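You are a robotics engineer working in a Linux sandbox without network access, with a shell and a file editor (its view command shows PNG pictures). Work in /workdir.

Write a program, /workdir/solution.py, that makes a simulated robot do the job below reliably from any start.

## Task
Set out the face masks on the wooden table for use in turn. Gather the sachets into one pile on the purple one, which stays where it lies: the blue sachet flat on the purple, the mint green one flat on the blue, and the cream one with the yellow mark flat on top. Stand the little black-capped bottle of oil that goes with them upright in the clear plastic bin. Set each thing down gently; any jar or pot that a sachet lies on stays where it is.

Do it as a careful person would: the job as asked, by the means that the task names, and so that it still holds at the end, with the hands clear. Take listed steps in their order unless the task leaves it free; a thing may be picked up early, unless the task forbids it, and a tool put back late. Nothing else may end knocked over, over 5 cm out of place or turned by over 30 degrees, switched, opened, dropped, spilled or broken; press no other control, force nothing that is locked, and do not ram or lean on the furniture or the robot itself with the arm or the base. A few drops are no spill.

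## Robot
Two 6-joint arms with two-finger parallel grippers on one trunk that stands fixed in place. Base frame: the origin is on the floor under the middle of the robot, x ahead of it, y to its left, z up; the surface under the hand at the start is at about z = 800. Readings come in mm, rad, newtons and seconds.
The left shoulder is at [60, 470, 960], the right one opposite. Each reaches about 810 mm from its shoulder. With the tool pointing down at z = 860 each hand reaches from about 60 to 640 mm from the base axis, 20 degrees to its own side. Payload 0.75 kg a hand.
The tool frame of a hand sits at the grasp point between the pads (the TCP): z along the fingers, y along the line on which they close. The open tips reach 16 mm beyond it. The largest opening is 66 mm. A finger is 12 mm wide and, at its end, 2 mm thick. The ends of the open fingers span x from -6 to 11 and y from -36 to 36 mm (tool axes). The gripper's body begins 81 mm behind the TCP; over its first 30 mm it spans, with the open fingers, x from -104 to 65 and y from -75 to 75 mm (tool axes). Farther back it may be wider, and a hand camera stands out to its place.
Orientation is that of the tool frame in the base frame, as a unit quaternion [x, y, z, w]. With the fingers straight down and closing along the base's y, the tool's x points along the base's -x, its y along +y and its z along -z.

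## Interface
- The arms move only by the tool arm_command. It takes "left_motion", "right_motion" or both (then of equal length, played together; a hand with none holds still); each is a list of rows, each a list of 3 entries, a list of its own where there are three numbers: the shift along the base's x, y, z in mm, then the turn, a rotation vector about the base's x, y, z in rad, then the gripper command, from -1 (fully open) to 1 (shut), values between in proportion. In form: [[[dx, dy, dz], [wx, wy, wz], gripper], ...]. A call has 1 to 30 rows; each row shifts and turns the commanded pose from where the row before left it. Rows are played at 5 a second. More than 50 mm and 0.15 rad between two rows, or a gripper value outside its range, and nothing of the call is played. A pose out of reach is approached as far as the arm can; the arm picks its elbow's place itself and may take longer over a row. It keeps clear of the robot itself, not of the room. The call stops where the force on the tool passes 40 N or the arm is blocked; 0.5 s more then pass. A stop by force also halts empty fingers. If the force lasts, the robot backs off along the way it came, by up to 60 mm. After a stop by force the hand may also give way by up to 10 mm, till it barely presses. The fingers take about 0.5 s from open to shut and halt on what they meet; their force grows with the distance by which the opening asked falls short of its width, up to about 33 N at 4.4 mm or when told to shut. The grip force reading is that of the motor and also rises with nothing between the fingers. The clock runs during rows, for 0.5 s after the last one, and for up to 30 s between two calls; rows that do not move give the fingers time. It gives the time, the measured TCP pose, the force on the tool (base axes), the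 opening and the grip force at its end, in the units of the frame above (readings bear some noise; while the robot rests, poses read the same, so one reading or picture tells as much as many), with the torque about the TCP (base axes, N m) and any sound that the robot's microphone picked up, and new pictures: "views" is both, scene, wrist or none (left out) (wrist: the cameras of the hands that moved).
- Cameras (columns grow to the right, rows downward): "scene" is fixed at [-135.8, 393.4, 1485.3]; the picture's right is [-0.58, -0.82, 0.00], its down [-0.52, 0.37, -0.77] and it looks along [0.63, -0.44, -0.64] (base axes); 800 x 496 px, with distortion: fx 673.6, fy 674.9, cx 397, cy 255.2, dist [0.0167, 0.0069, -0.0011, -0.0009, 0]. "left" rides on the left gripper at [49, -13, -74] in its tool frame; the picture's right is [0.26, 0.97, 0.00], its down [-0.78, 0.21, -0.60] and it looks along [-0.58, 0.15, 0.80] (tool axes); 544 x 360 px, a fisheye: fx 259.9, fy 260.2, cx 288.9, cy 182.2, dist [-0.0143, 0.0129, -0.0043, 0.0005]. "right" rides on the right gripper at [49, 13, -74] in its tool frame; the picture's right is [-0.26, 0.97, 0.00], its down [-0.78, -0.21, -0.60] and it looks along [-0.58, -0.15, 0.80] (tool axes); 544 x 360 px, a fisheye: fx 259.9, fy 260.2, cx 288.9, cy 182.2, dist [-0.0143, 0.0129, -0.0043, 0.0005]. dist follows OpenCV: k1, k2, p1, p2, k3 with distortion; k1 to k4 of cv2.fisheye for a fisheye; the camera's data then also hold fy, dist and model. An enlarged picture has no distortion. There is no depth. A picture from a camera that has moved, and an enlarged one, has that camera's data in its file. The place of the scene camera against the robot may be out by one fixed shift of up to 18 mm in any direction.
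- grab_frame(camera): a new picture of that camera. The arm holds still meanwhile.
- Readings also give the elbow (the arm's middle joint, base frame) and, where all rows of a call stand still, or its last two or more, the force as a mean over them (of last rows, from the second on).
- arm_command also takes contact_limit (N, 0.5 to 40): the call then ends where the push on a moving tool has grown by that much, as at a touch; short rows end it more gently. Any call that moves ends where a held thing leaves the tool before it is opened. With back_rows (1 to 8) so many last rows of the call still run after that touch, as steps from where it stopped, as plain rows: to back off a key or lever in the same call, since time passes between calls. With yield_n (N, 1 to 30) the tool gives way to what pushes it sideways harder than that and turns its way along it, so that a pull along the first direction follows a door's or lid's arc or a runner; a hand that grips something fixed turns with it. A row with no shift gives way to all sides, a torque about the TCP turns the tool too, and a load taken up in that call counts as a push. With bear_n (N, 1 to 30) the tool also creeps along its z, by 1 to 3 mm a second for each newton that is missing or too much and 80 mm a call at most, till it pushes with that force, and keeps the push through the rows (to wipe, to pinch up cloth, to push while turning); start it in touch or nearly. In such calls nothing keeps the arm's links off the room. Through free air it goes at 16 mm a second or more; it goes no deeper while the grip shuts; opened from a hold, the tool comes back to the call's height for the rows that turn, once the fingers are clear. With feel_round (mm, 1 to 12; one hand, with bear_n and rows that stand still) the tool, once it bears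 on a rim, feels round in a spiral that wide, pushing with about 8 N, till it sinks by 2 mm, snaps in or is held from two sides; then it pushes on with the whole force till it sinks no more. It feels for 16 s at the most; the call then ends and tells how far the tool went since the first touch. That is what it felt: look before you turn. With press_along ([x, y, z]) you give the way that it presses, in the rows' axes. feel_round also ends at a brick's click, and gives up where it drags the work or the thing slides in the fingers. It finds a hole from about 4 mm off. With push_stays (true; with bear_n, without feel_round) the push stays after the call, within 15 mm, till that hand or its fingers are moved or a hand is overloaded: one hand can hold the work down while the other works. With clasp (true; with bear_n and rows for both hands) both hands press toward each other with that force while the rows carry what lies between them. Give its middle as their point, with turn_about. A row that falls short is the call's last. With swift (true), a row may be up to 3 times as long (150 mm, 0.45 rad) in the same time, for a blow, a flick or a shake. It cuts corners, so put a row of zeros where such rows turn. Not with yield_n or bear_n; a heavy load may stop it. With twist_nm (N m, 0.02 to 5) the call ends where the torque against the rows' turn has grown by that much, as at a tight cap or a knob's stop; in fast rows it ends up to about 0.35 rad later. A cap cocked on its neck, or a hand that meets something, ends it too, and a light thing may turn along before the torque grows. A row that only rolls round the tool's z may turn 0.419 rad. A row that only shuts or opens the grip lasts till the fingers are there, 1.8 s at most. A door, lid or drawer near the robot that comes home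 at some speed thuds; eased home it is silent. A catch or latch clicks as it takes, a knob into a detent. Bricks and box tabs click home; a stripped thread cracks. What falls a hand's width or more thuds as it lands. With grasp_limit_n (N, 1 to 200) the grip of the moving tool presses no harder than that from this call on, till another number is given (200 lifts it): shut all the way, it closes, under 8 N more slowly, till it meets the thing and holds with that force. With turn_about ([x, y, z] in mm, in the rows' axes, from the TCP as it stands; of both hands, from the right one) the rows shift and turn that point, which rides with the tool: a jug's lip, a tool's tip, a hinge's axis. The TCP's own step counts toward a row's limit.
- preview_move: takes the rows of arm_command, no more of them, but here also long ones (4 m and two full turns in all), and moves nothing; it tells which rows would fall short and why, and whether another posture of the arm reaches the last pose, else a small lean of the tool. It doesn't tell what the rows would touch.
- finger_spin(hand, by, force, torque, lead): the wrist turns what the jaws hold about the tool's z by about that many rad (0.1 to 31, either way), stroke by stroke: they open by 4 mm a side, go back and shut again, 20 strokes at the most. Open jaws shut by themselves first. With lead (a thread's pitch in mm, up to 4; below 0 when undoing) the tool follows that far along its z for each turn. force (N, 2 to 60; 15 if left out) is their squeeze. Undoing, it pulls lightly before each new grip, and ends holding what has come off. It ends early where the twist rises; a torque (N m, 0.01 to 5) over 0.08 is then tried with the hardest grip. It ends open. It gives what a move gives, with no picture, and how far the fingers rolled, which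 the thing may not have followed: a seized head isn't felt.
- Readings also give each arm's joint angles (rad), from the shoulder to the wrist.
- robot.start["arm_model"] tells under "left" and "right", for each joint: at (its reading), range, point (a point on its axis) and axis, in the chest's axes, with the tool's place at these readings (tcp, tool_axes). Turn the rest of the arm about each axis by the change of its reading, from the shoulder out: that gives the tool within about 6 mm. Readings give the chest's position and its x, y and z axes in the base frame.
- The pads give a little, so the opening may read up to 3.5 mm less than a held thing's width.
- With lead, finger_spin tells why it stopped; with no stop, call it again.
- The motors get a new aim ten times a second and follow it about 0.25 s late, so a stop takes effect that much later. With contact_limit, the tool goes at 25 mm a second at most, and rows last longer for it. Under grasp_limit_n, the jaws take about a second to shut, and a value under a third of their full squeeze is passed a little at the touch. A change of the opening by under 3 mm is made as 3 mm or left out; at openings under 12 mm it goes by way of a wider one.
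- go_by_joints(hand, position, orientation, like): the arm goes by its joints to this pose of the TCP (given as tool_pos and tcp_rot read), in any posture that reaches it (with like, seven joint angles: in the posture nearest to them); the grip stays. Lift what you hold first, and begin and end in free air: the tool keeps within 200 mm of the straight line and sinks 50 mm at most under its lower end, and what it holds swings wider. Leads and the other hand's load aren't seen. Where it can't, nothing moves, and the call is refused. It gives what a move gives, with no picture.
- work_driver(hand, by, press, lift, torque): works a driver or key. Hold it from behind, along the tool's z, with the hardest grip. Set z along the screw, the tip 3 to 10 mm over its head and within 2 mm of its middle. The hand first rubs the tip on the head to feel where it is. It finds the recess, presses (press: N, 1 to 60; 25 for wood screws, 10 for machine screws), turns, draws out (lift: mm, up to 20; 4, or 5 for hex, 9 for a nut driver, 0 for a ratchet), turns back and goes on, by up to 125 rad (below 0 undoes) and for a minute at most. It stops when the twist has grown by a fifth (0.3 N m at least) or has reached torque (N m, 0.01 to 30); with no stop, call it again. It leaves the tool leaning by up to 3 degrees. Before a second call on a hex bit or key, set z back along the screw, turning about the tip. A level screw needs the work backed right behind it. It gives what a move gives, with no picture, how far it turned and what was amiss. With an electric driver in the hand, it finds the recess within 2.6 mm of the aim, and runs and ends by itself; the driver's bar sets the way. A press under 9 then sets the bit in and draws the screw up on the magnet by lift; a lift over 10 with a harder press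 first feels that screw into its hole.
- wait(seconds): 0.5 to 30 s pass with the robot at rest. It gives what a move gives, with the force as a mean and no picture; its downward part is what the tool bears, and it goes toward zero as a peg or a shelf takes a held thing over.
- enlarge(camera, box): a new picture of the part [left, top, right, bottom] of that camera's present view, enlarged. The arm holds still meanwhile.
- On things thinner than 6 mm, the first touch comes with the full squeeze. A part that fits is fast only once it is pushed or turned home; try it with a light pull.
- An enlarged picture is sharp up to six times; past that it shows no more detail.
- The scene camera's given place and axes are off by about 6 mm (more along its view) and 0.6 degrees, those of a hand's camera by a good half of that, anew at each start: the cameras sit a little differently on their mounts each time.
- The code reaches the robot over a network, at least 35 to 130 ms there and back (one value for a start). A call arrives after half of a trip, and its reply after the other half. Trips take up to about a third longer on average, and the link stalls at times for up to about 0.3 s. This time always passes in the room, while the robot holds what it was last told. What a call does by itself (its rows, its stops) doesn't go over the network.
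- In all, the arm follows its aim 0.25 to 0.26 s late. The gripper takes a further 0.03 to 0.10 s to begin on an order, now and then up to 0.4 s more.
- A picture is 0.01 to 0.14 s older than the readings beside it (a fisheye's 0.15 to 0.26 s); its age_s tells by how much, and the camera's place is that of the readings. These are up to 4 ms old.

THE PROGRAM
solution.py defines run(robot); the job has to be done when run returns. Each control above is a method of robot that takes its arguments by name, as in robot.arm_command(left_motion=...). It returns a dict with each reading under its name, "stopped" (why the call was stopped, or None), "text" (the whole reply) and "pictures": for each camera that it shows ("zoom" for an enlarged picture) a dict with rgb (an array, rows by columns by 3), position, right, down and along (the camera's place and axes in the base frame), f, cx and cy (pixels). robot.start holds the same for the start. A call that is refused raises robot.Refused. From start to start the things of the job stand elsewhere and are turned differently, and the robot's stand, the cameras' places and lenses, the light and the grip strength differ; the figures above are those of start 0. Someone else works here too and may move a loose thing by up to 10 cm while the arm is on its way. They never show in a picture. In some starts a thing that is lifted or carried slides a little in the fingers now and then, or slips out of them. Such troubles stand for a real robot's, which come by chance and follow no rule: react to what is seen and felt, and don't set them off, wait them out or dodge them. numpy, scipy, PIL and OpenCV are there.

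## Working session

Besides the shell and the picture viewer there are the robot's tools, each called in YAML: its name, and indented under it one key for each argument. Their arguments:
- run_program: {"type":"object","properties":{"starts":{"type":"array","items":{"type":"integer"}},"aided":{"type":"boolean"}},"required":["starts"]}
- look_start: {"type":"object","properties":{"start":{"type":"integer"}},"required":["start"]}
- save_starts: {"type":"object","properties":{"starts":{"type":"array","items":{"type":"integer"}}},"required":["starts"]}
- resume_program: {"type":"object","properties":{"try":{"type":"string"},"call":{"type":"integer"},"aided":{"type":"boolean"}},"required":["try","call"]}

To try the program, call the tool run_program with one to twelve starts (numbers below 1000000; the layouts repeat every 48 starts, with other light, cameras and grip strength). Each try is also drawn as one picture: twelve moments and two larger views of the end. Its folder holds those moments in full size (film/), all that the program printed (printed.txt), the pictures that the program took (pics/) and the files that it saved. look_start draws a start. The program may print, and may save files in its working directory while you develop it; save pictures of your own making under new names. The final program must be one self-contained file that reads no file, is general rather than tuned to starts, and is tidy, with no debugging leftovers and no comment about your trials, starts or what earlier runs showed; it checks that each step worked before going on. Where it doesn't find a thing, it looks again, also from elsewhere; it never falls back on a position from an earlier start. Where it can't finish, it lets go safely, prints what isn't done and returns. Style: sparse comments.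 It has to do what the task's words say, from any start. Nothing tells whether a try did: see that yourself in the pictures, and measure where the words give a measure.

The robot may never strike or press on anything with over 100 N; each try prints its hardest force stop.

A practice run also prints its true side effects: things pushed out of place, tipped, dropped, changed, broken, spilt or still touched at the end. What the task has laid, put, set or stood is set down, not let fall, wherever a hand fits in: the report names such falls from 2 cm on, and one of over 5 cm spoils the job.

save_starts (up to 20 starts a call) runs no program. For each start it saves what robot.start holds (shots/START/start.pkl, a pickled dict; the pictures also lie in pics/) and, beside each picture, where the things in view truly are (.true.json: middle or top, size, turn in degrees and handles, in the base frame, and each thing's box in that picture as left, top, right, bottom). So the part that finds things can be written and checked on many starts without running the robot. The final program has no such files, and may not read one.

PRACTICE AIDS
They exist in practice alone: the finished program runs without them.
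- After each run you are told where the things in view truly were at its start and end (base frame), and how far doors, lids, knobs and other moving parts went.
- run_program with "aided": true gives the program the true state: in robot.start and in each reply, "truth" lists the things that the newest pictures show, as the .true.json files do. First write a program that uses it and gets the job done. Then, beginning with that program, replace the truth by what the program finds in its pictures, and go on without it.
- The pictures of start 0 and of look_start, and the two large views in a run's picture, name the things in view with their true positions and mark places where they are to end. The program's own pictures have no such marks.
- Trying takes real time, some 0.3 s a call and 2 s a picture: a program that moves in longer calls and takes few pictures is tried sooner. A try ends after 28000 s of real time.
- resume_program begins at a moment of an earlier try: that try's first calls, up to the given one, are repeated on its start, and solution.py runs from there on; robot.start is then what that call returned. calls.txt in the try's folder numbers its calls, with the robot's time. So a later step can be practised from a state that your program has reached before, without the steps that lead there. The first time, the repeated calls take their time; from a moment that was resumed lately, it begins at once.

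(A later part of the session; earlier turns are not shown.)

run_program:
  starts: [21,29]
  aided: true

```text
start 21: the program ran to its end; ended at 230 s after 211 calls; force stops 0; side effects: none; picture: runs/019_start21/film.png
truly, at the start (base frame, mm): oil dropper bottle middle [400.0, 69.0, 840.0], turned -90.0 degrees; clear organiser bin top [527.0, -109.0, 803.0], turned 2.0 degrees; face mask sachet middle [370.0, -71.0, 897.0], turned -90.0 degrees; face mask sachet middle [536.0, 114.0, 802.0], turned 62.0 degrees; face mask sachet middle [580.0, 279.0, 855.0], turned -90.0 degrees; face mask sachet middle [380.0, 209.0, 855.0], turned -90.0 degrees; cotton bud pot middle [370.0, -71.0, 847.0], turned -90.0 degrees; lid middle [400.0, 69.0, 874.0], turned -90.0 degrees; clear organiser bin middle [527.0, -109.0, 837.0], turned 2.0 degrees; clay mask jar middle [380.0, 209.0, 825.0], turned -90.0 degrees; face cream jar middle [580.0, 279.0, 825.0], turned -90.0 degrees
truly, at the end (base frame, mm): oil dropper bottle middle [400.0, 69.0, 840.0], turned -90.0 degrees; clear organiser bin top [527.0, -109.0, 803.0], turned 2.0 degrees; face mask sachet middle [561.0, 106.0, 807.0]; face mask sachet middle [536.0, 114.0, 802.0], turned 62.0 degrees; face mask sachet middle [526.0, 114.0, 811.0]; face mask sachet middle [532.0, 120.0, 815.0]; lid middle [400.0, 69.0, 874.0], turned -90.0 degrees; lid middle [380.0, 209.0, 848.0], turned -90.0 degrees; lid middle [580.0, 279.0, 848.0], turned -90.0 degrees; clay mask jar middle [380.0, 209.0, 825.0], turned -90.0 degrees; face cream jar middle [580.0, 279.0, 825.0], turned -90.0 degrees; cotton bud pot middle [370.0, -71.0, 847.0], turned -90.0 degrees; clear organiser bin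 middle [527.0, -109.0, 837.0], turned 2.0 degrees
bl lu f102 p20/70 [slip 4 side 12] > -88 p57/57 s0 seen 9 25 true 9 25 tw 21
mi lu f90 p20/70 [slip 3 side 1] > -108 p57/57 s0 seen 2 -8 true 3 -9 tw -4
cr lu f90 p20/70 [slip 7 side 4] > -108 p57/57 s0 seen -4 -6 true -4 -6 tw -8

start 29: the program ran to its end; ended at 231 s after 217 calls; force stops 0; side effects: none; picture: runs/019_start29/film.png
truly, at the start (base frame, mm): oil dropper bottle middle [450.0, 49.0, 840.0], turned -90.0 degrees; clear organiser bin top [556.0, -184.0, 803.0], turned 178.0 degrees; face mask sachet middle [420.0, -91.0, 897.0], turned -90.0 degrees; face mask sachet middle [618.0, 62.0, 802.0], turned 44.0 degrees; face mask sachet middle [630.0, 259.0, 855.0], turned -90.0 degrees; face mask sachet middle [430.0, 189.0, 855.0], turned -90.0 degrees; cotton bud pot middle [420.0, -91.0, 847.0], turned -90.0 degrees; lid middle [450.0, 49.0, 874.0], turned -90.0 degrees; clay mask jar middle [430.0, 189.0, 825.0], turned -90.0 degrees; clear organiser bin middle [556.0, -184.0, 837.0], turned 178.0 degrees; face cream jar middle [630.0, 259.0, 825.0], turned -90.0 degrees
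truly, at the end (base frame, mm): oil dropper bottle middle [450.0, 49.0, 840.0], turned -90.0 degrees; clear organiser bin top [556.0, -184.0, 803.0], turned 178.0 degrees; face mask sachet middle [613.0, 77.0, 806.0]; face mask sachet middle [618.0, 62.0, 803.0]; face mask sachet middle [619.0, 63.0, 810.0]; face mask sachet middle [598.0, 61.0, 814.0]; lid middle [450.0, 49.0, 874.0], turned -90.0 degrees; lid middle [430.0, 189.0, 848.0], turned -90.0 degrees; lid middle [630.0, 257.0, 848.0], turned -90.0 degrees; clay mask jar middle [430.0, 189.0, 825.0], turned -90.0 degrees; face cream jar middle [630.0, 257.0, 825.0], turned -90.0 degrees; cotton bud pot middle [420.0, -90.0, 847.0], turned -90.0 degrees; clear organiser bin middle [556.0, -184.0, 837.0], turned 178.0 degrees; dial middle [0.0, -720.0, 868.0], turned to 0.0 degrees (shut 0.0, open 355.0); kitchen timer middle [0.0, -720.0, 837.0], turned -170.0 degrees
truly, parts that move: dial turns from 0 (shut) to 355 (open) degrees: 0 at the start, 0 to 0 on the way, 0 at the end
bl ru f90 p20/70 [slip 6 side 23] > +24 p38/40 s45 seen 1 15 true 2 16 tw 22
mi lu f102 p20/70 [slip 6 side 1] > -66 p38/40 s0 seen -1 2 true -1 3 tw 8
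cr lu f90 p20/70 [slip 3 side -1] > -66 p38/40 s0 seen -8 -19 true -7 -19 tw -16
```

```bash
cd /workdir; python dev/arc2.py 19
```

```text
 21 blue f102: 2/1 2/4 2/4 5/4 6/4 8/5 8/5 11/5 12/4 12/4 || 16/7 13/9 14/8 16/7 16/7 16/7 17/6 w 1.3 5.9
 21 mint f90: 0/2 2/5 2/4 2/4 0/5 2/3 2/3 2/5 2/5 2/4 2/3 || -7/5 -4/5 -3/4 -4/5 -3/5 -4/4 -5/5 w 0.9 33.3
 21 cream f90: 1/4 2/3 0/4 -5/5 -2/5 -5/6 -1/6 5/7 2/7 1/7 || -5/7 -5/4 -5/6 -5/3 -6/4 -6/2 -6/3 w 0.9 32.7
 29 blue f90: 1/1 0/5 11/6 30/8 37/10 37/10 37/10 35/9 -2/7 -2/6 || 33/6 31/6 28/6 26/5 23/4 23/5 24/4 w 1.1 4.5
 29 mint f102: 2/2 2/5 3/4 3/6 1/7 2/7 2/6 5/7 2/7 7/7 3/6 2/6 || 5/6 5/6 6/6 7/5 7/5 7/5 7/4 w 1.5 16.2
 29 cream f90: -1/2 0/5 2/6 6/7 5/5 -3/6 -3/4 0/5 1/3 1/4 1/3 || -14/7 -12/7 -13/6 -14/7 -14/6 -14/6 -14/7 w 1.7 13.9
```

```bash
cd /workdir; ls src dev; wc -l src/*.py; cat src/a_geom.py src/b_arm.py
```

```text
dev:
aid.py
arc.py
arc2.py
arm.py
base.py
e1.py
e2.py
e3.py
e4.py
e5.py
e6.py
hook.py
l1.py
l2.py
lagdata.py
ld.py
lib.py
mk.sh
plans.py
rel.py
seepics.py
spy.py
spy_arc.py
src_015
tp2.py
tplan.py
vis.py
x1.py
x2.py

src:
a_geom.py
b_arm.py
c_vision.py
c_world.py
c_x_search.py
d_plan.py
e_job.py
  122 src/a_geom.py
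  118 src/b_arm.py
  167 src/c_vision.py
   80 src/c_world.py
   76 src/c_x_search.py
  249 src/d_plan.py
  193 src/e_job.py
 1005 total
"""Piles the face mask sachets on the purple one and stands the oil bottle in the clear bin."""
from collections import namedtuple
from itertools import product

import cv2
import numpy as np
from scipy.spatial.transform import Rotation

# Sizes of the things, in mm. A thing's place is [x, y, z, yaw of its long side].
TABLE = 800.
SACHET = np.array([79., 57.5, 2.5])
STAND_HEIGHTS = (0., 53., 95.)
STAND_RADIUS = 37.
BOTTLE_RADIUS, BOTTLE_HEIGHT = 16., 83.
CAP_RADIUS, CAP_HEIGHT = 12., 18.
BIN = np.array([103., 73., 37.5])
ORDER = ('purple', 'blue', 'mint', 'cream')

UP = np.array([0., 0., 1.])
DEG = np.pi / 180


class Trouble(Exception):
    """A step did not go as planned."""


def turn(vector):
    return Rotation.from_rotvec(vector).as_matrix()


def turn_of(matrix):
    return Rotation.from_matrix(matrix).as_rotvec()


def about(axis, angle):
    i, j = (axis + 1) % 3, (axis + 2) % 3
    matrix = np.zeros(np.shape(angle) + (3, 3))
    matrix[..., axis, axis] = 1
    matrix[..., i, i] = matrix[..., j, j] = np.cos(angle)
    matrix[..., j, i] = np.sin(angle)
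    matrix[..., i, j] = -np.sin(angle)
    return matrix


def level(angle):
    return np.array([np.cos(angle), np.sin(angle), 0.])


def wrap(angle, period=2 * np.pi):
    return (angle + period / 2) % period - period / 2


def norm(vector):
    return np.linalg.norm(vector, axis=-1)


def placed(place, points):
    return points @ about(2, place[3]).T + place[:3]


# ---------------------------------------------------------------- kinematics

UPPER_ARM, ELBOW_SKEW, FOREARM, HAND, TIP = 305.85, .1959, 300., 199.8, 15.
LOW = np.array([-3.054, -1.815, .035, -3.054, 0., -3.054])
HIGH = np.array([3.054, 1.2217, 2.75, 3.054, 2.199, 3.054])
SHOULDER = {'left': np.array([60., 470., 960.]), 'right': np.array([60., -470., 960.])}
SENSE = {'left': np.array([-1., 1, 1, -1, 1, -1]), 'right': np.ones(6)}
OUTWARD = {'left': 1, 'right': -1}


def links(side, joints):
    q = (joints * SENSE[side]).T
    waist = about(2, q[0])
    elbow = SHOULDER[side] + UPPER_ARM * (waist @ about(1, q[1] + ELBOW_SKEW))[..., 2]
    forearm = waist @ about(1, q[1] + q[2])
    return elbow, elbow + FOREARM * forearm[..., 2], forearm @ about(2, q[3]) @ about(1, q[4]) @ about(2, q[5])


def forward(side, joints):
    _, wrist, axes = links(side, joints)
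    return wrist + HAND * axes[..., 2], axes


def inverse(side, tcp, axes):
    """Joint angles for tool poses, and the wrist's distance from the shoulder."""
    wrist = tcp - HAND * axes[..., 2] - SHOULDER[side]
    x, y, z = wrist.T
    span = norm(wrist)
    bend = np.arccos(np.clip((span ** 2 - UPPER_ARM ** 2 - FOREARM ** 2) / (2 * UPPER_ARM * FOREARM), -1, 1))
    raised = np.arctan2(np.hypot(x, y), z) - np.arctan2(FOREARM * np.sin(bend), UPPER_ARM + FOREARM * np.cos(bend))
    waist = np.arctan2(y, x)
    m = np.swapaxes(about(2, waist) @ about(1, raised + bend), -1, -2) @ axes
    q = [waist, raised - ELBOW_SKEW, bend + ELBOW_SKEW, np.arctan2(m[..., 1, 2], m[..., 0, 2]),
         np.arccos(np.clip(m[..., 2, 2], -1, 1)), np.arctan2(m[..., 2, 1], -m[..., 2, 0])]
    return np.stack(q, -1) * SENSE[side], span


# A waypoint is [x, y, z of the fingertips' middle, heading, pitch below level, opening].
# A hold tells which hand is meant and how it is rolled about its fingers.
Hold = namedtuple('Hold', 'side roll')


def waypoint(tip, heading, pitch, opening):
    return np.array([*tip, heading, pitch, opening], float)


def shifted(point, shift):
    return point + np.r_[shift, 0, 0, 0]


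def poses(hold, way):
    axes = about(2, way[..., 3]) @ about(1, np.pi / 2 + way[..., 4]) @ about(2, hold.roll)
    return way[..., :3] - TIP * axes[..., 2], axes


def refine(way, step, swing):
    way = np.asarray(way)
    points = [way[:1]]
    for a, b in zip(way, way[1:]):
        count = int(max(norm(b[:3] - a[:3]) / step, np.abs(b[3:5] - a[3:5]).max() / swing)) + 1
        points.append(np.linspace(a, b, count + 1)[1:])
    return np.concatenate(points)


# ---------------------------------------------------------------- moving an arm

class Arm:
    """One arm. Its joints truly stand `offsets` beyond their readings, and the hand a further `slack` away."""

    def __init__(self, robot, side):
        self.robot, self.side, self.reading = robot, side, robot.start
        self.offsets, self.slack, self.opening = np.zeros(6), np.zeros(3), 66.
        self.forget_aim()

    def forget_aim(self):
        self.aim, self.trend, self.bias, self.anchored = self.read_pose(), np.zeros(6), np.zeros(6), False

    def anchor(self):
        """Rows count from the commanded pose, which only a move by the joints makes known exactly."""
        tcp, axes = self.read_pose()
        self.aim, self.anchored = (tcp + 20 * UP, axes), True
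        self.reading = self.robot.go_by_joints(hand=self.side, position=self.aim[0].tolist(), like=self.read('joint angles').tolist(),
                                               orientation=Rotation.from_matrix(axes).as_quat().tolist())

    def read(self, name):
        return np.array(self.reading[f'{self.side}_{name}'], float)

    def read_pose(self):
        return self.read('tool_pos'), Rotation.from_quat(self.read('tcp_rot')).as_matrix()

    def true_pose(self):
        tcp, axes = forward(self.side, self.joints + self.offsets)
        return tcp + self.slack, axes

    @property
    def joints(self):
        return np.delete(self.read('joint angles'), 2)

    def lag(self, q):
        """How far friction and weight leave each joint from its command, given the way it last moved."""
        elbow, wrist, axes = links(self.side, q)
        weight = (wrist + 80 * axes[:, 2] - [SHOULDER[self.side], elbow]) @ level(q[0] * SENSE[self.side][0])
        rising = np.array([-3.3, .022 * weight[0] - 6, 0, -4, -4, -4])
        falling = np.array([2.5, .09 * weight[0], .036 * weight[1] + 5, 2.5, 2.5, 2.5])
        return (rising * (1 + self.trend) + falling * (1 - self.trend)) / 2000 + self.bias

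    def play(self, aims, openings, **options):
        for first in range(0, len(aims), 30):
            rows = []
            for (tcp, axes), opening in zip(aims[first:first + 30], openings[first:]):
                rows.append([(tcp - self.aim[0]).tolist(), turn_of(axes @ self.aim[1].T).tolist(), float(1 - opening / 33)])
                self.aim, self.opening = (tcp, axes), opening
            self.reading = self.robot.arm_command(**{self.side + '_motion': rows}, **options)
            if self.reading['stopped'] or 'out of reach' in self.reading['text']:
                self.forget_aim()
                raise Trouble(f"the {self.side} arm stopped: {self.reading['stopped'] or 'out of reach'}")

    def follow(self, path, openings, **options):
        aims, widths, before, (tcp, axes) = [], [], self.joints, self.aim
        for q, opening in zip(path, openings):
            self.trend, before = np.clip(self.trend + (q - before) / .002, -1, 1), q
            goal, goal_axes = forward(self.side, q - self.lag(q))
            swing = turn_of(goal_axes @ axes.T)
            count = int(max(norm(goal - tcp) / 48, norm(swing) / .145)) + 1
            aims += [(tcp + (goal - tcp) * t, turn(swing * t) @ axes) for t in np.arange(1, count + 1) / count]
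            widths += [opening] * count
            tcp, axes = goal, goal_axes
        self.play(aims, widths, **options)

    def settle(self, q):
        goal, goal_axes = forward(self.side, q)
        for _ in range(2):
            tcp, axes = forward(self.side, self.joints)
            if norm(tcp - goal) < 1.8 and norm(turn_of(axes @ goal_axes.T)) < .02:
                break
            miss = np.clip(self.joints - q, -.015, .015)
            self.bias += .7 * miss * (np.abs(self.trend) > .9)
            self.follow([q], [self.opening])

    def solve(self, hold, way):
        tcp, axes = poses(hold, way)
        joints, span = inverse(self.side, tcp - self.slack, axes)
        joints = joints - self.offsets
        joints[..., 2] = np.maximum(joints[..., 2], ELBOW_SKEW + .12)
        if span.max() > 606 or (joints < LOW).any() or (joints > HIGH).any():
            raise Trouble(f'the {self.side} arm cannot take up a planned pose')
        return joints

    def go(self, hold, way, step=12., exact=False, **options):
        """Goes along waypoints, the first being about where the hand is."""
        way = refine(way, step, step / 200)
        counts = np.abs(np.diff(self.solve(hold, way), axis=0)).max(1) // .12 + 1
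        way = np.concatenate([way[:1]] + [np.linspace(a, b, int(n) + 1)[1:] for a, b, n in zip(way, way[1:], counts)])
        path = self.solve(hold, way)
        if np.abs(np.diff(np.r_[[self.joints], path], axis=0)).max() > .6:
            raise Trouble(f'the {self.side} wrist would have to flip')
        self.follow(path[1:], way[1:, 5], **options)
        if exact:
            self.settle(path[-1])

    def swing(self, goal, opening, solids):
        """Goes by the joints, with the shoulder raised on the way as far as is needed to clear things."""
        if not self.anchored:
            self.anchor()
        count = int(np.abs(goal - self.joints).max() / .09) + 3
        straight, arch = np.linspace(self.joints, goal, count), np.sin(np.linspace(0, np.pi, count)) ** .6
        paths = [straight - np.outer(arch, [0, lift, 0, 0, 0, 0]) for lift in (0, .12, .25, .4)]
        path = min(paths, key=lambda path: room_cost(self.side, path + self.offsets, np.full(count, 66.), solids, 45))
        self.bias[:], self.slack[:] = 0, 0
        self.follow(path[1:], np.linspace(self.opening, opening, count)[1:])

    def grip(self, opening, rows=4, **options):
        self.play([self.aim] * rows, np.linspace(self.opening, opening, rows + 1)[1:], **options)

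    def pause(self, seconds=.5):
        self.reading = self.robot.wait(seconds=seconds)

    def shoot(self):
        self.pause()
        return Shot(self.robot.grab_frame(camera=self.side)['pictures'][self.side], self)
```

```bash
cd /workdir; cat src/c_vision.py src/c_world.py src/c_x_search.py
```

```text
# ---------------------------------------------------------------- seeing

# Colours as log(R/G), log(B/G), counted from the table's wood.
HUES = {'purple': (.04, .50), 'blue': (-.222, .52), 'mint': (-.255, .32), 'cream': (-.12, .20)}
GREY = np.array([-.10, .32])


def project(camera, points):
    x, y, z = np.moveaxis((points - camera['position']) @ np.c_[camera['right'], camera['down'], camera['along']], -1, 0)
    radius = np.hypot(x, y) + 1e-9
    angle = np.arctan2(radius, z)
    scale = angle * np.polyval([*camera['dist'][3::-1], 1], angle ** 2) / radius
    return np.stack([camera['f'] * x * scale + camera['cx'], camera['fy'] * y * scale + camera['cy']], -1)


def sample(image, pixels):
    count = pixels.size // 2
    rows = np.zeros((count // 1000 + 1, 1000, 2), np.float32)
    rows.reshape(-1, 2)[:count] = np.clip(pixels.reshape(-1, 2), -9, 9999)
    values = cv2.remap(image, rows, None, cv2.INTER_LINEAR).reshape(-1, *image.shape[2:])
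    return values[:count].reshape(pixels.shape[:-1] + image.shape[2:])


def blank(image, pixels, margin):
    hull = cv2.convexHull(np.clip(pixels, -3000, 3000).reshape(-1, 2).astype(np.int32))
    cv2.fillConvexPoly(image, hull, 0)
    cv2.polylines(image, [hull], True, 0, 2 * margin)


def outline(half, corner, spacing):
    """Points on the straight sides of a rounded rectangle, and their outward normals."""
    points, normals = [], []
    for axis, sign in product((0, 1), (1, -1)):
        normal, along = sign * np.eye(3)[1 - axis], np.eye(3)[axis]
        for t in np.linspace(-1, 1, int(2 * (half[axis] - corner) / spacing) + 1):
            points.append(normal * half + along * t * (half[axis] - corner))
            normals.append(normal)
    return np.array(points), np.array(normals)


EDGE, EDGE_NORMAL = outline(SACHET, 11, 5.7)
FACE = np.stack(np.meshgrid(np.linspace(-72, 72, 13), np.linspace(-50, 50, 9), 0.), -1).reshape(-1, 3)


class Shot:
    """A picture from a hand, and where its camera truly was."""

    def __init__(self, camera, arm):
        self.camera, self.side, self.joints, self.members = camera, arm.side, arm.joints, {}
        self.read_tcp, self.read_axes = arm.read_pose()
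        self.model_tcp, self.model_axes = forward(self.side, self.joints)
        self.tcp, self.tilt, self.slack = self.read_tcp, np.eye(3), np.zeros(6)
        self.rgb = cv2.GaussianBlur(camera['rgb'].astype(np.float32), (0, 0), .7) + 1
        hue = np.log(self.rgb[..., ::2] / self.rgb[..., 1:2])
        smooth = cv2.blur(hue, (5, 5))
        wood = (smooth[..., 0] - smooth[..., 1] > .25) & (smooth[..., 0] < .22) & (self.rgb[..., 1] > 25)
        if wood.mean() < .005:
            raise Trouble('a picture shows no table')
        self.hue = hue - np.median(smooth[wood], 0)
        self.light = self.rgb[..., 1] / np.median(self.rgb[..., 1][wood])
        row, column = np.indices(wood.shape)
        self.clear = (np.hypot(column - camera['cx'], row - camera['cy']) < 1.05 * camera['f']).astype(np.float32)
        finger = FINGER * [1.1, 1, 1] + [0, arm.read('width') / 2, 0]
        for sign in (1, -1):
            blank(self.clear, project(camera, finger * [1, sign, 1] @ self.read_axes.T + self.read_tcp), 5)

    def calibrate(self, calibration):
        """Takes joint offsets, and the shift and turn of the camera on its mount."""
        tcp, axes = forward(self.side, self.joints + calibration[:6])
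        self.tcp = self.read_tcp + tcp - self.model_tcp + axes @ calibration[6:9] + self.slack[:3]
        self.tilt = turn(self.slack[3:]) @ axes @ turn(calibration[9:]) @ self.model_axes.T

    def member(self, name):
        """How well each pixel has that sachet's colour, which its print draws towards grey."""
        if name not in self.members:
            offset, fade = self.hue - HUES[name], GREY - HUES[name]
            share = np.clip(offset @ fade / (fade @ fade), -.5, .35)
            match = np.clip((.11 - norm(offset - share[..., None] * fade)) / .06, 0, 1)
            self.members[name] = (match * np.clip((self.light - .25) / .15, 0, 1)).astype(np.float32)
        return self.members[name]

    def printed(self, name):
        """Where the colour is that sachet's and bears print, as the floor doesn't."""
        member, light = self.member(name), np.log(self.light)
        inner = cv2.erode(cv2.blur(member, (5, 5)) * self.clear, np.ones((7, 7)))
        detail = np.abs(cv2.GaussianBlur(light, (0, 0), 1) - cv2.GaussianBlur(light, (0, 0), 3))
        density = cv2.GaussianBlur(detail * inner, (0, 0), 8) / (cv2.GaussianBlur(inner, (0, 0), 8) + .02)
        return member * np.clip(density / .006 - 1, 0, 1)

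    def black(self):
        return np.clip((.7 - self.light) / .2, 0, 1) * np.clip((self.hue[..., 1] - .08) / .14, 0, 1)

    def lines(self, sachets):
        """Thin dark or grey lines, which is all that shows of clear plastic."""
        kernel = cv2.getStructuringElement(cv2.MORPH_ELLIPSE, (7, 7))
        depth = sum(weight * np.minimum(cv2.morphologyEx(image, cv2.MORPH_BLACKHAT, kernel) / .08, 1)
                    for image, weight in ((np.log(self.light), 1), (-self.hue[..., 1], .7))) * (self.light > .25)
        depth -= cv2.GaussianBlur(depth, (0, 0), 5)
        for place in sachets.values():
            blank(depth, self.pixels(placed(place, EDGE + 4 * EDGE_NORMAL)), 4)
        return depth

    def pixels(self, points):
        return project(self.camera, (points - self.tcp) @ self.tilt + self.read_tcp)

    @property
    def eye(self):
        return self.tilt @ (self.camera['position'] - self.read_tcp) + self.tcp

    def covered(self, points, sachets, name=None):
        """Which points lie behind one of the other sachets."""
        eye, hidden = self.eye, np.zeros(points.shape[:-1], bool)
        for other, place in sachets.items():
            if other != name:
                share = (place[2] - eye[2]) / (points[..., 2] - eye[2])
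                local = (eye + share[..., None] * (points - eye) - place[:3]) @ about(2, place[3])
                hidden |= (share > 0) & (share < 1) & (np.abs(local[..., :2]) < SACHET[:2] + 3).all(-1)
        return hidden

    def shows(self, points, sachets, name=None):
        return (sample(self.clear, self.pixels(points)) > .99) & ~self.covered(points, sachets, name)

    def profiles(self, points, normals, offsets):
        """Pixels on short lines across an outline, with the outline's own pixels and normals in the picture."""
        at = self.pixels(points)
        along = self.pixels(points + np.cross(normals, UP)) - at
        along /= norm(along)[:, None] + 1e-9
        across = along[:, ::-1] * [1, -1]
        across *= np.sign(((self.pixels(points + normals) - at) * across).sum(1))[:, None]
        lines = at[:, None] + offsets[:, None] * across[:, None]
        return lines[:, :, None] + np.array([[-1], [0], [1]]) * along[:, None, None], at, across

    def sachet_edges(self, name, sachets, reach):
        """Points of the sachet's outline that show within `reach` pixels of their place, their pixels and normals."""
        points, half = placed(sachets[name], EDGE), 6
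        offsets = np.arange(-reach - half / 2, reach + half / 2 + .1, .5)
        lines, at, across = self.profiles(points, EDGE_NORMAL @ about(2, sachets[name][3]).T, offsets)
        total = np.pad(sample(self.member(name), lines).mean(2).cumsum(1), ((0, 0), (1, 0)))
        step = (2 * total[:, half:-half] - total[:, :-2 * half] - total[:, 2 * half:]) / half
        start = np.argmax(step - .15 * np.abs(offsets[half:1 - half]) / reach, 1)
        each = np.arange(len(points))
        window = lines[each[:, None], start[:, None] + np.arange(2 * half)]
        colour = sample(self.rgb, window).mean(2)
        inside, outside = colour[:, :2].mean(1), colour[:, -2:].mean(1)
        change = inside - outside
        share = ((colour - outside[:, None]) * change[:, None]).sum(-1) / (norm(change)[:, None] ** 2 + 1e-6)
        found = offsets[start] - .25 + np.clip(share, 0, 1).sum(1) / 2
        behind_robot = (outside[:, 1] < .45 * inside[:, 1]) & (outside[:, 2] > .85 * outside[:, 1])
        good = ((step[each, start] > .45) & (sample(self.clear, window).min((1, 2)) > .99)
                & ~behind_robot & ~self.covered(points, sachets, name))
        return EDGE[good], (at + found[:, None] * across)[good], across[good]

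    def align(self, sachets, span):
        """The slack that turns the camera, by up to `span`, to where the sachets' colours match best."""
        eye, angles = self.eye, np.linspace(-span, span, 2 * int(span / .012) + 1)
        swings = np.array([a * self.camera['right'] + b * self.camera['down'] for a, b in product(angles, angles)])
        turns, scores = turn(swings), -.03 * norm(swings) / span
        for name, place in sachets.items():
            for pattern, weight in ((FACE, 1), ((EDGE + 8 * EDGE_NORMAL)[::2], -.7)):
                points = placed(place, pattern)
                pixels = self.pixels((points[~self.covered(points, sachets, name)] - eye) @ turns + eye)
                votes = (sample(self.member(name), pixels) - .3) * sample(self.clear, pixels)
                scores += weight * votes.sum(1) / len(pattern)
        best = np.argmax(scores)
        return np.r_[turns[best] @ (self.tcp - eye) + eye - self.tcp, swings[best]]


# ---------------------------------------------------------------- the estimate of the scene

SLOTS = {'left': slice(0, 12), 'right': slice(12, 24),
         **{name: slice(24 + 4 * i, 28 + 4 * i) for i, name in enumerate(ORDER + ('bottle', 'bin'))}}
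ARM_DOUBT = [.02, .008, .01, .04, .03, .025] + [2.5] * 3 + [.005] * 3
SLACK_DOUBT = np.array([1.3] * 3 + [.004] * 3)


class World:
    """One Gaussian estimate of the arms' calibration and the things' places, bettered by each picture."""

    def __init__(self):
        self.mean, self.known = np.zeros(48), set()
        self.spread = np.diag(np.r_[ARM_DOUBT, ARM_DOUBT, np.ones(24)] ** 2)

    def __getitem__(self, name):
        return self.mean[SLOTS[name]].copy()

    def put(self, name, place, doubt):
        slot = SLOTS[name]
        self.spread[slot], self.spread[:, slot] = 0, 0
        self.mean[slot], self.spread[slot, slot] = place, np.diag(np.square(doubt))
        self.known.add(name)

    def put_beside(self, name, place):
        """Notes a thing so that it shares in later corrections to the purple sachet's place."""
        self.put(name, place, [1, 1, 1, .01])
        own, other = np.r_[SLOTS[name]][:2], np.r_[SLOTS['purple']][:2]
        self.spread[own] += self.spread[other]
        self.spread[:, own] += self.spread[:, other]

    def copy(self):
        twin = World()
        twin.mean, twin.spread, twin.known = self.mean.copy(), self.spread.copy(), set(self.known)
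        return twin

    def doubt(self, name):
        return np.sqrt(self.spread.diagonal()[SLOTS[name]])

    @property
    def sachets(self):
        return {name: self[name] for name in ORDER if name in self.known}

    def aim(self, shot):
        shot.slack = np.zeros(6)
        shot.calibrate(self[shot.side])
        span = np.clip(3 * self.doubt(shot.side)[3:6].max(), .025, .14)
        shot.slack = shot.align(self.sachets, span)
        shot.calibrate(self[shot.side])

    def update(self, shot, names, reaches=(16, 10, 5, 3)):
        """Fits the estimate to the outlines of the named things; tells for each which outline points fit."""
        if not names:
            return {}
        expected = np.r_[self.mean, np.zeros(6)]
        used = np.concatenate([np.r_[SLOTS[name]] for name in (shot.side, *names)] + [np.arange(48, 54)])
        firmness = np.diag(np.r_[np.zeros(48), SLACK_DOUBT ** -2])
        firmness[:48, :48] = np.linalg.inv(self.spread)

        def misses(trial):
            self.mean, shot.slack = trial[:48], trial[48:]
            shot.calibrate(self[shot.side])
            return [((shot.pixels(placed(self[name], points)) - pixels) * normals).sum(1)
                    for name, (points, pixels, normals) in edges.items()]

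        values = np.r_[self.mean, shot.slack]
        for reach in reaches:
            edges = {name: shot.sachet_edges(name, self.sachets, reach) for name in names}
            for _ in range(3):
                miss = np.concatenate(misses(values))
                slope = np.zeros((54, len(miss)))
                slope[used] = [(np.concatenate(misses(values + step)) - miss) / 1e-5 for step in np.eye(54)[used] * 1e-5]
                weighted = slope / (1 + (5 * miss / reach) ** 2)
                curvature = firmness + weighted @ slope.T
                values = values - np.linalg.solve(curvature, weighted @ miss + firmness @ (values - expected))
            left_over = misses(values)
        self.spread = np.linalg.inv(curvature)[:48, :48]
        return {name: edges[name][0][np.abs(miss) < 1.2] for name, miss in zip(names, left_over)}


# ---------------------------------------------------------------- searching the table

CELL = 2.5
PLAN = np.stack(np.meshgrid(np.arange(120, 900, CELL), np.arange(-560, 680, CELL), 0., indexing='ij'), -1)[:, :, 0]


def rim_distance(points, half, radius):
    """How far points lie outside a rounded rectangle."""
    corner = np.abs(points[..., :2]) - half[:2] + radius
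    return norm(np.maximum(corner, 0)) + np.minimum(corner.max(-1), 0) - radius


def from_above(shot, evidence, height, sachets):
    """What a picture holds for each cell of a level plane; nothing where that is hidden."""
    points = PLAN + height * UP
    return sample(evidence * shot.clear, shot.pixels(points)) * ~shot.covered(points, sachets)


def best_match(layers, yaws):
    """The score, x, y and yaw at which (map, template as a function of local points) pairs match best."""
    best, reach = (-np.inf,), np.arange(-52, 53) * CELL
    window = np.stack(np.meshgrid(reach, reach, 0., indexing='ij'), -1)[:, :, 0]
    for yaw in yaws:
        scores = sum(cv2.filter2D(values, -1, template(window @ about(2, yaw)).astype(np.float32),
                                  borderType=cv2.BORDER_CONSTANT) for values, template in layers)
        cell = np.unravel_index(np.argmax(scores), scores.shape)
        best = max(best, (scores[cell], *PLAN[cell][:2], yaw))
    return best


def band(half, radius, inner, outer):
    """A template for the mean between two distances from a shape's rim."""
    def template(points):
        distance = rim_distance(points, half, radius)
        within = (distance > inner) & (distance < outer)
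        return within / within.sum()
    return template


def drawn(half, radius):
    def template(points):
        line = np.maximum(1 - np.abs(rim_distance(points, half, radius)) / 3, 0)
        return line / line.sum()
    return template


def search_sachet(shot, name, heights, others):
    """The best score and place for each height, best first."""
    found, inside, outside = [], shot.printed(name) - .3, .3 - shot.member(name)
    for height in heights:
        layers = [(from_above(shot, inside, height, others), band(SACHET, 8, -99, -1)),
                  (from_above(shot, outside, height, others), band(SACHET, 8, 3, 17))]
        score, x, y, yaw = best_match(layers, np.arange(0, 180, 12) * DEG)
        found.append((score, np.array([x, y, height, yaw])))
    return sorted(found, key=lambda item: -item[0])


def search_bottle(shots, sachets, height=TABLE + BOTTLE_HEIGHT):
    values = sum(from_above(shot, shot.black() - .3, height - 2, sachets) for shot in shots)
    cap = np.full(2, CAP_RADIUS), CAP_RADIUS
    score, x, y, _ = best_match([(values, band(*cap, -99, -1)), (-values, band(*cap, 6, 18))], [0])
    return score, np.array([x, y, height, 0])


def search_bin(shots, sachets):
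    layers = [(sum(from_above(shot, shot.lines(sachets), TABLE + height, sachets) for shot in shots), drawn(half, 16))
              for height, half in ((2 * BIN[2] - 3, BIN - 1), (3, BIN - 10))]
    rough = best_match(layers, np.arange(0, 180, 3) * DEG)[3]
    score, x, y, yaw = best_match(layers, rough + np.arange(-2, 3) * DEG)
    return score, np.array([x, y, TABLE + BIN[2], yaw])


def sides_seen(points):
    return sum((np.abs(points[:, axis] - sign * SACHET[axis]) < .1).sum() >= 4 for axis in (0, 1) for sign in (1, -1))
```

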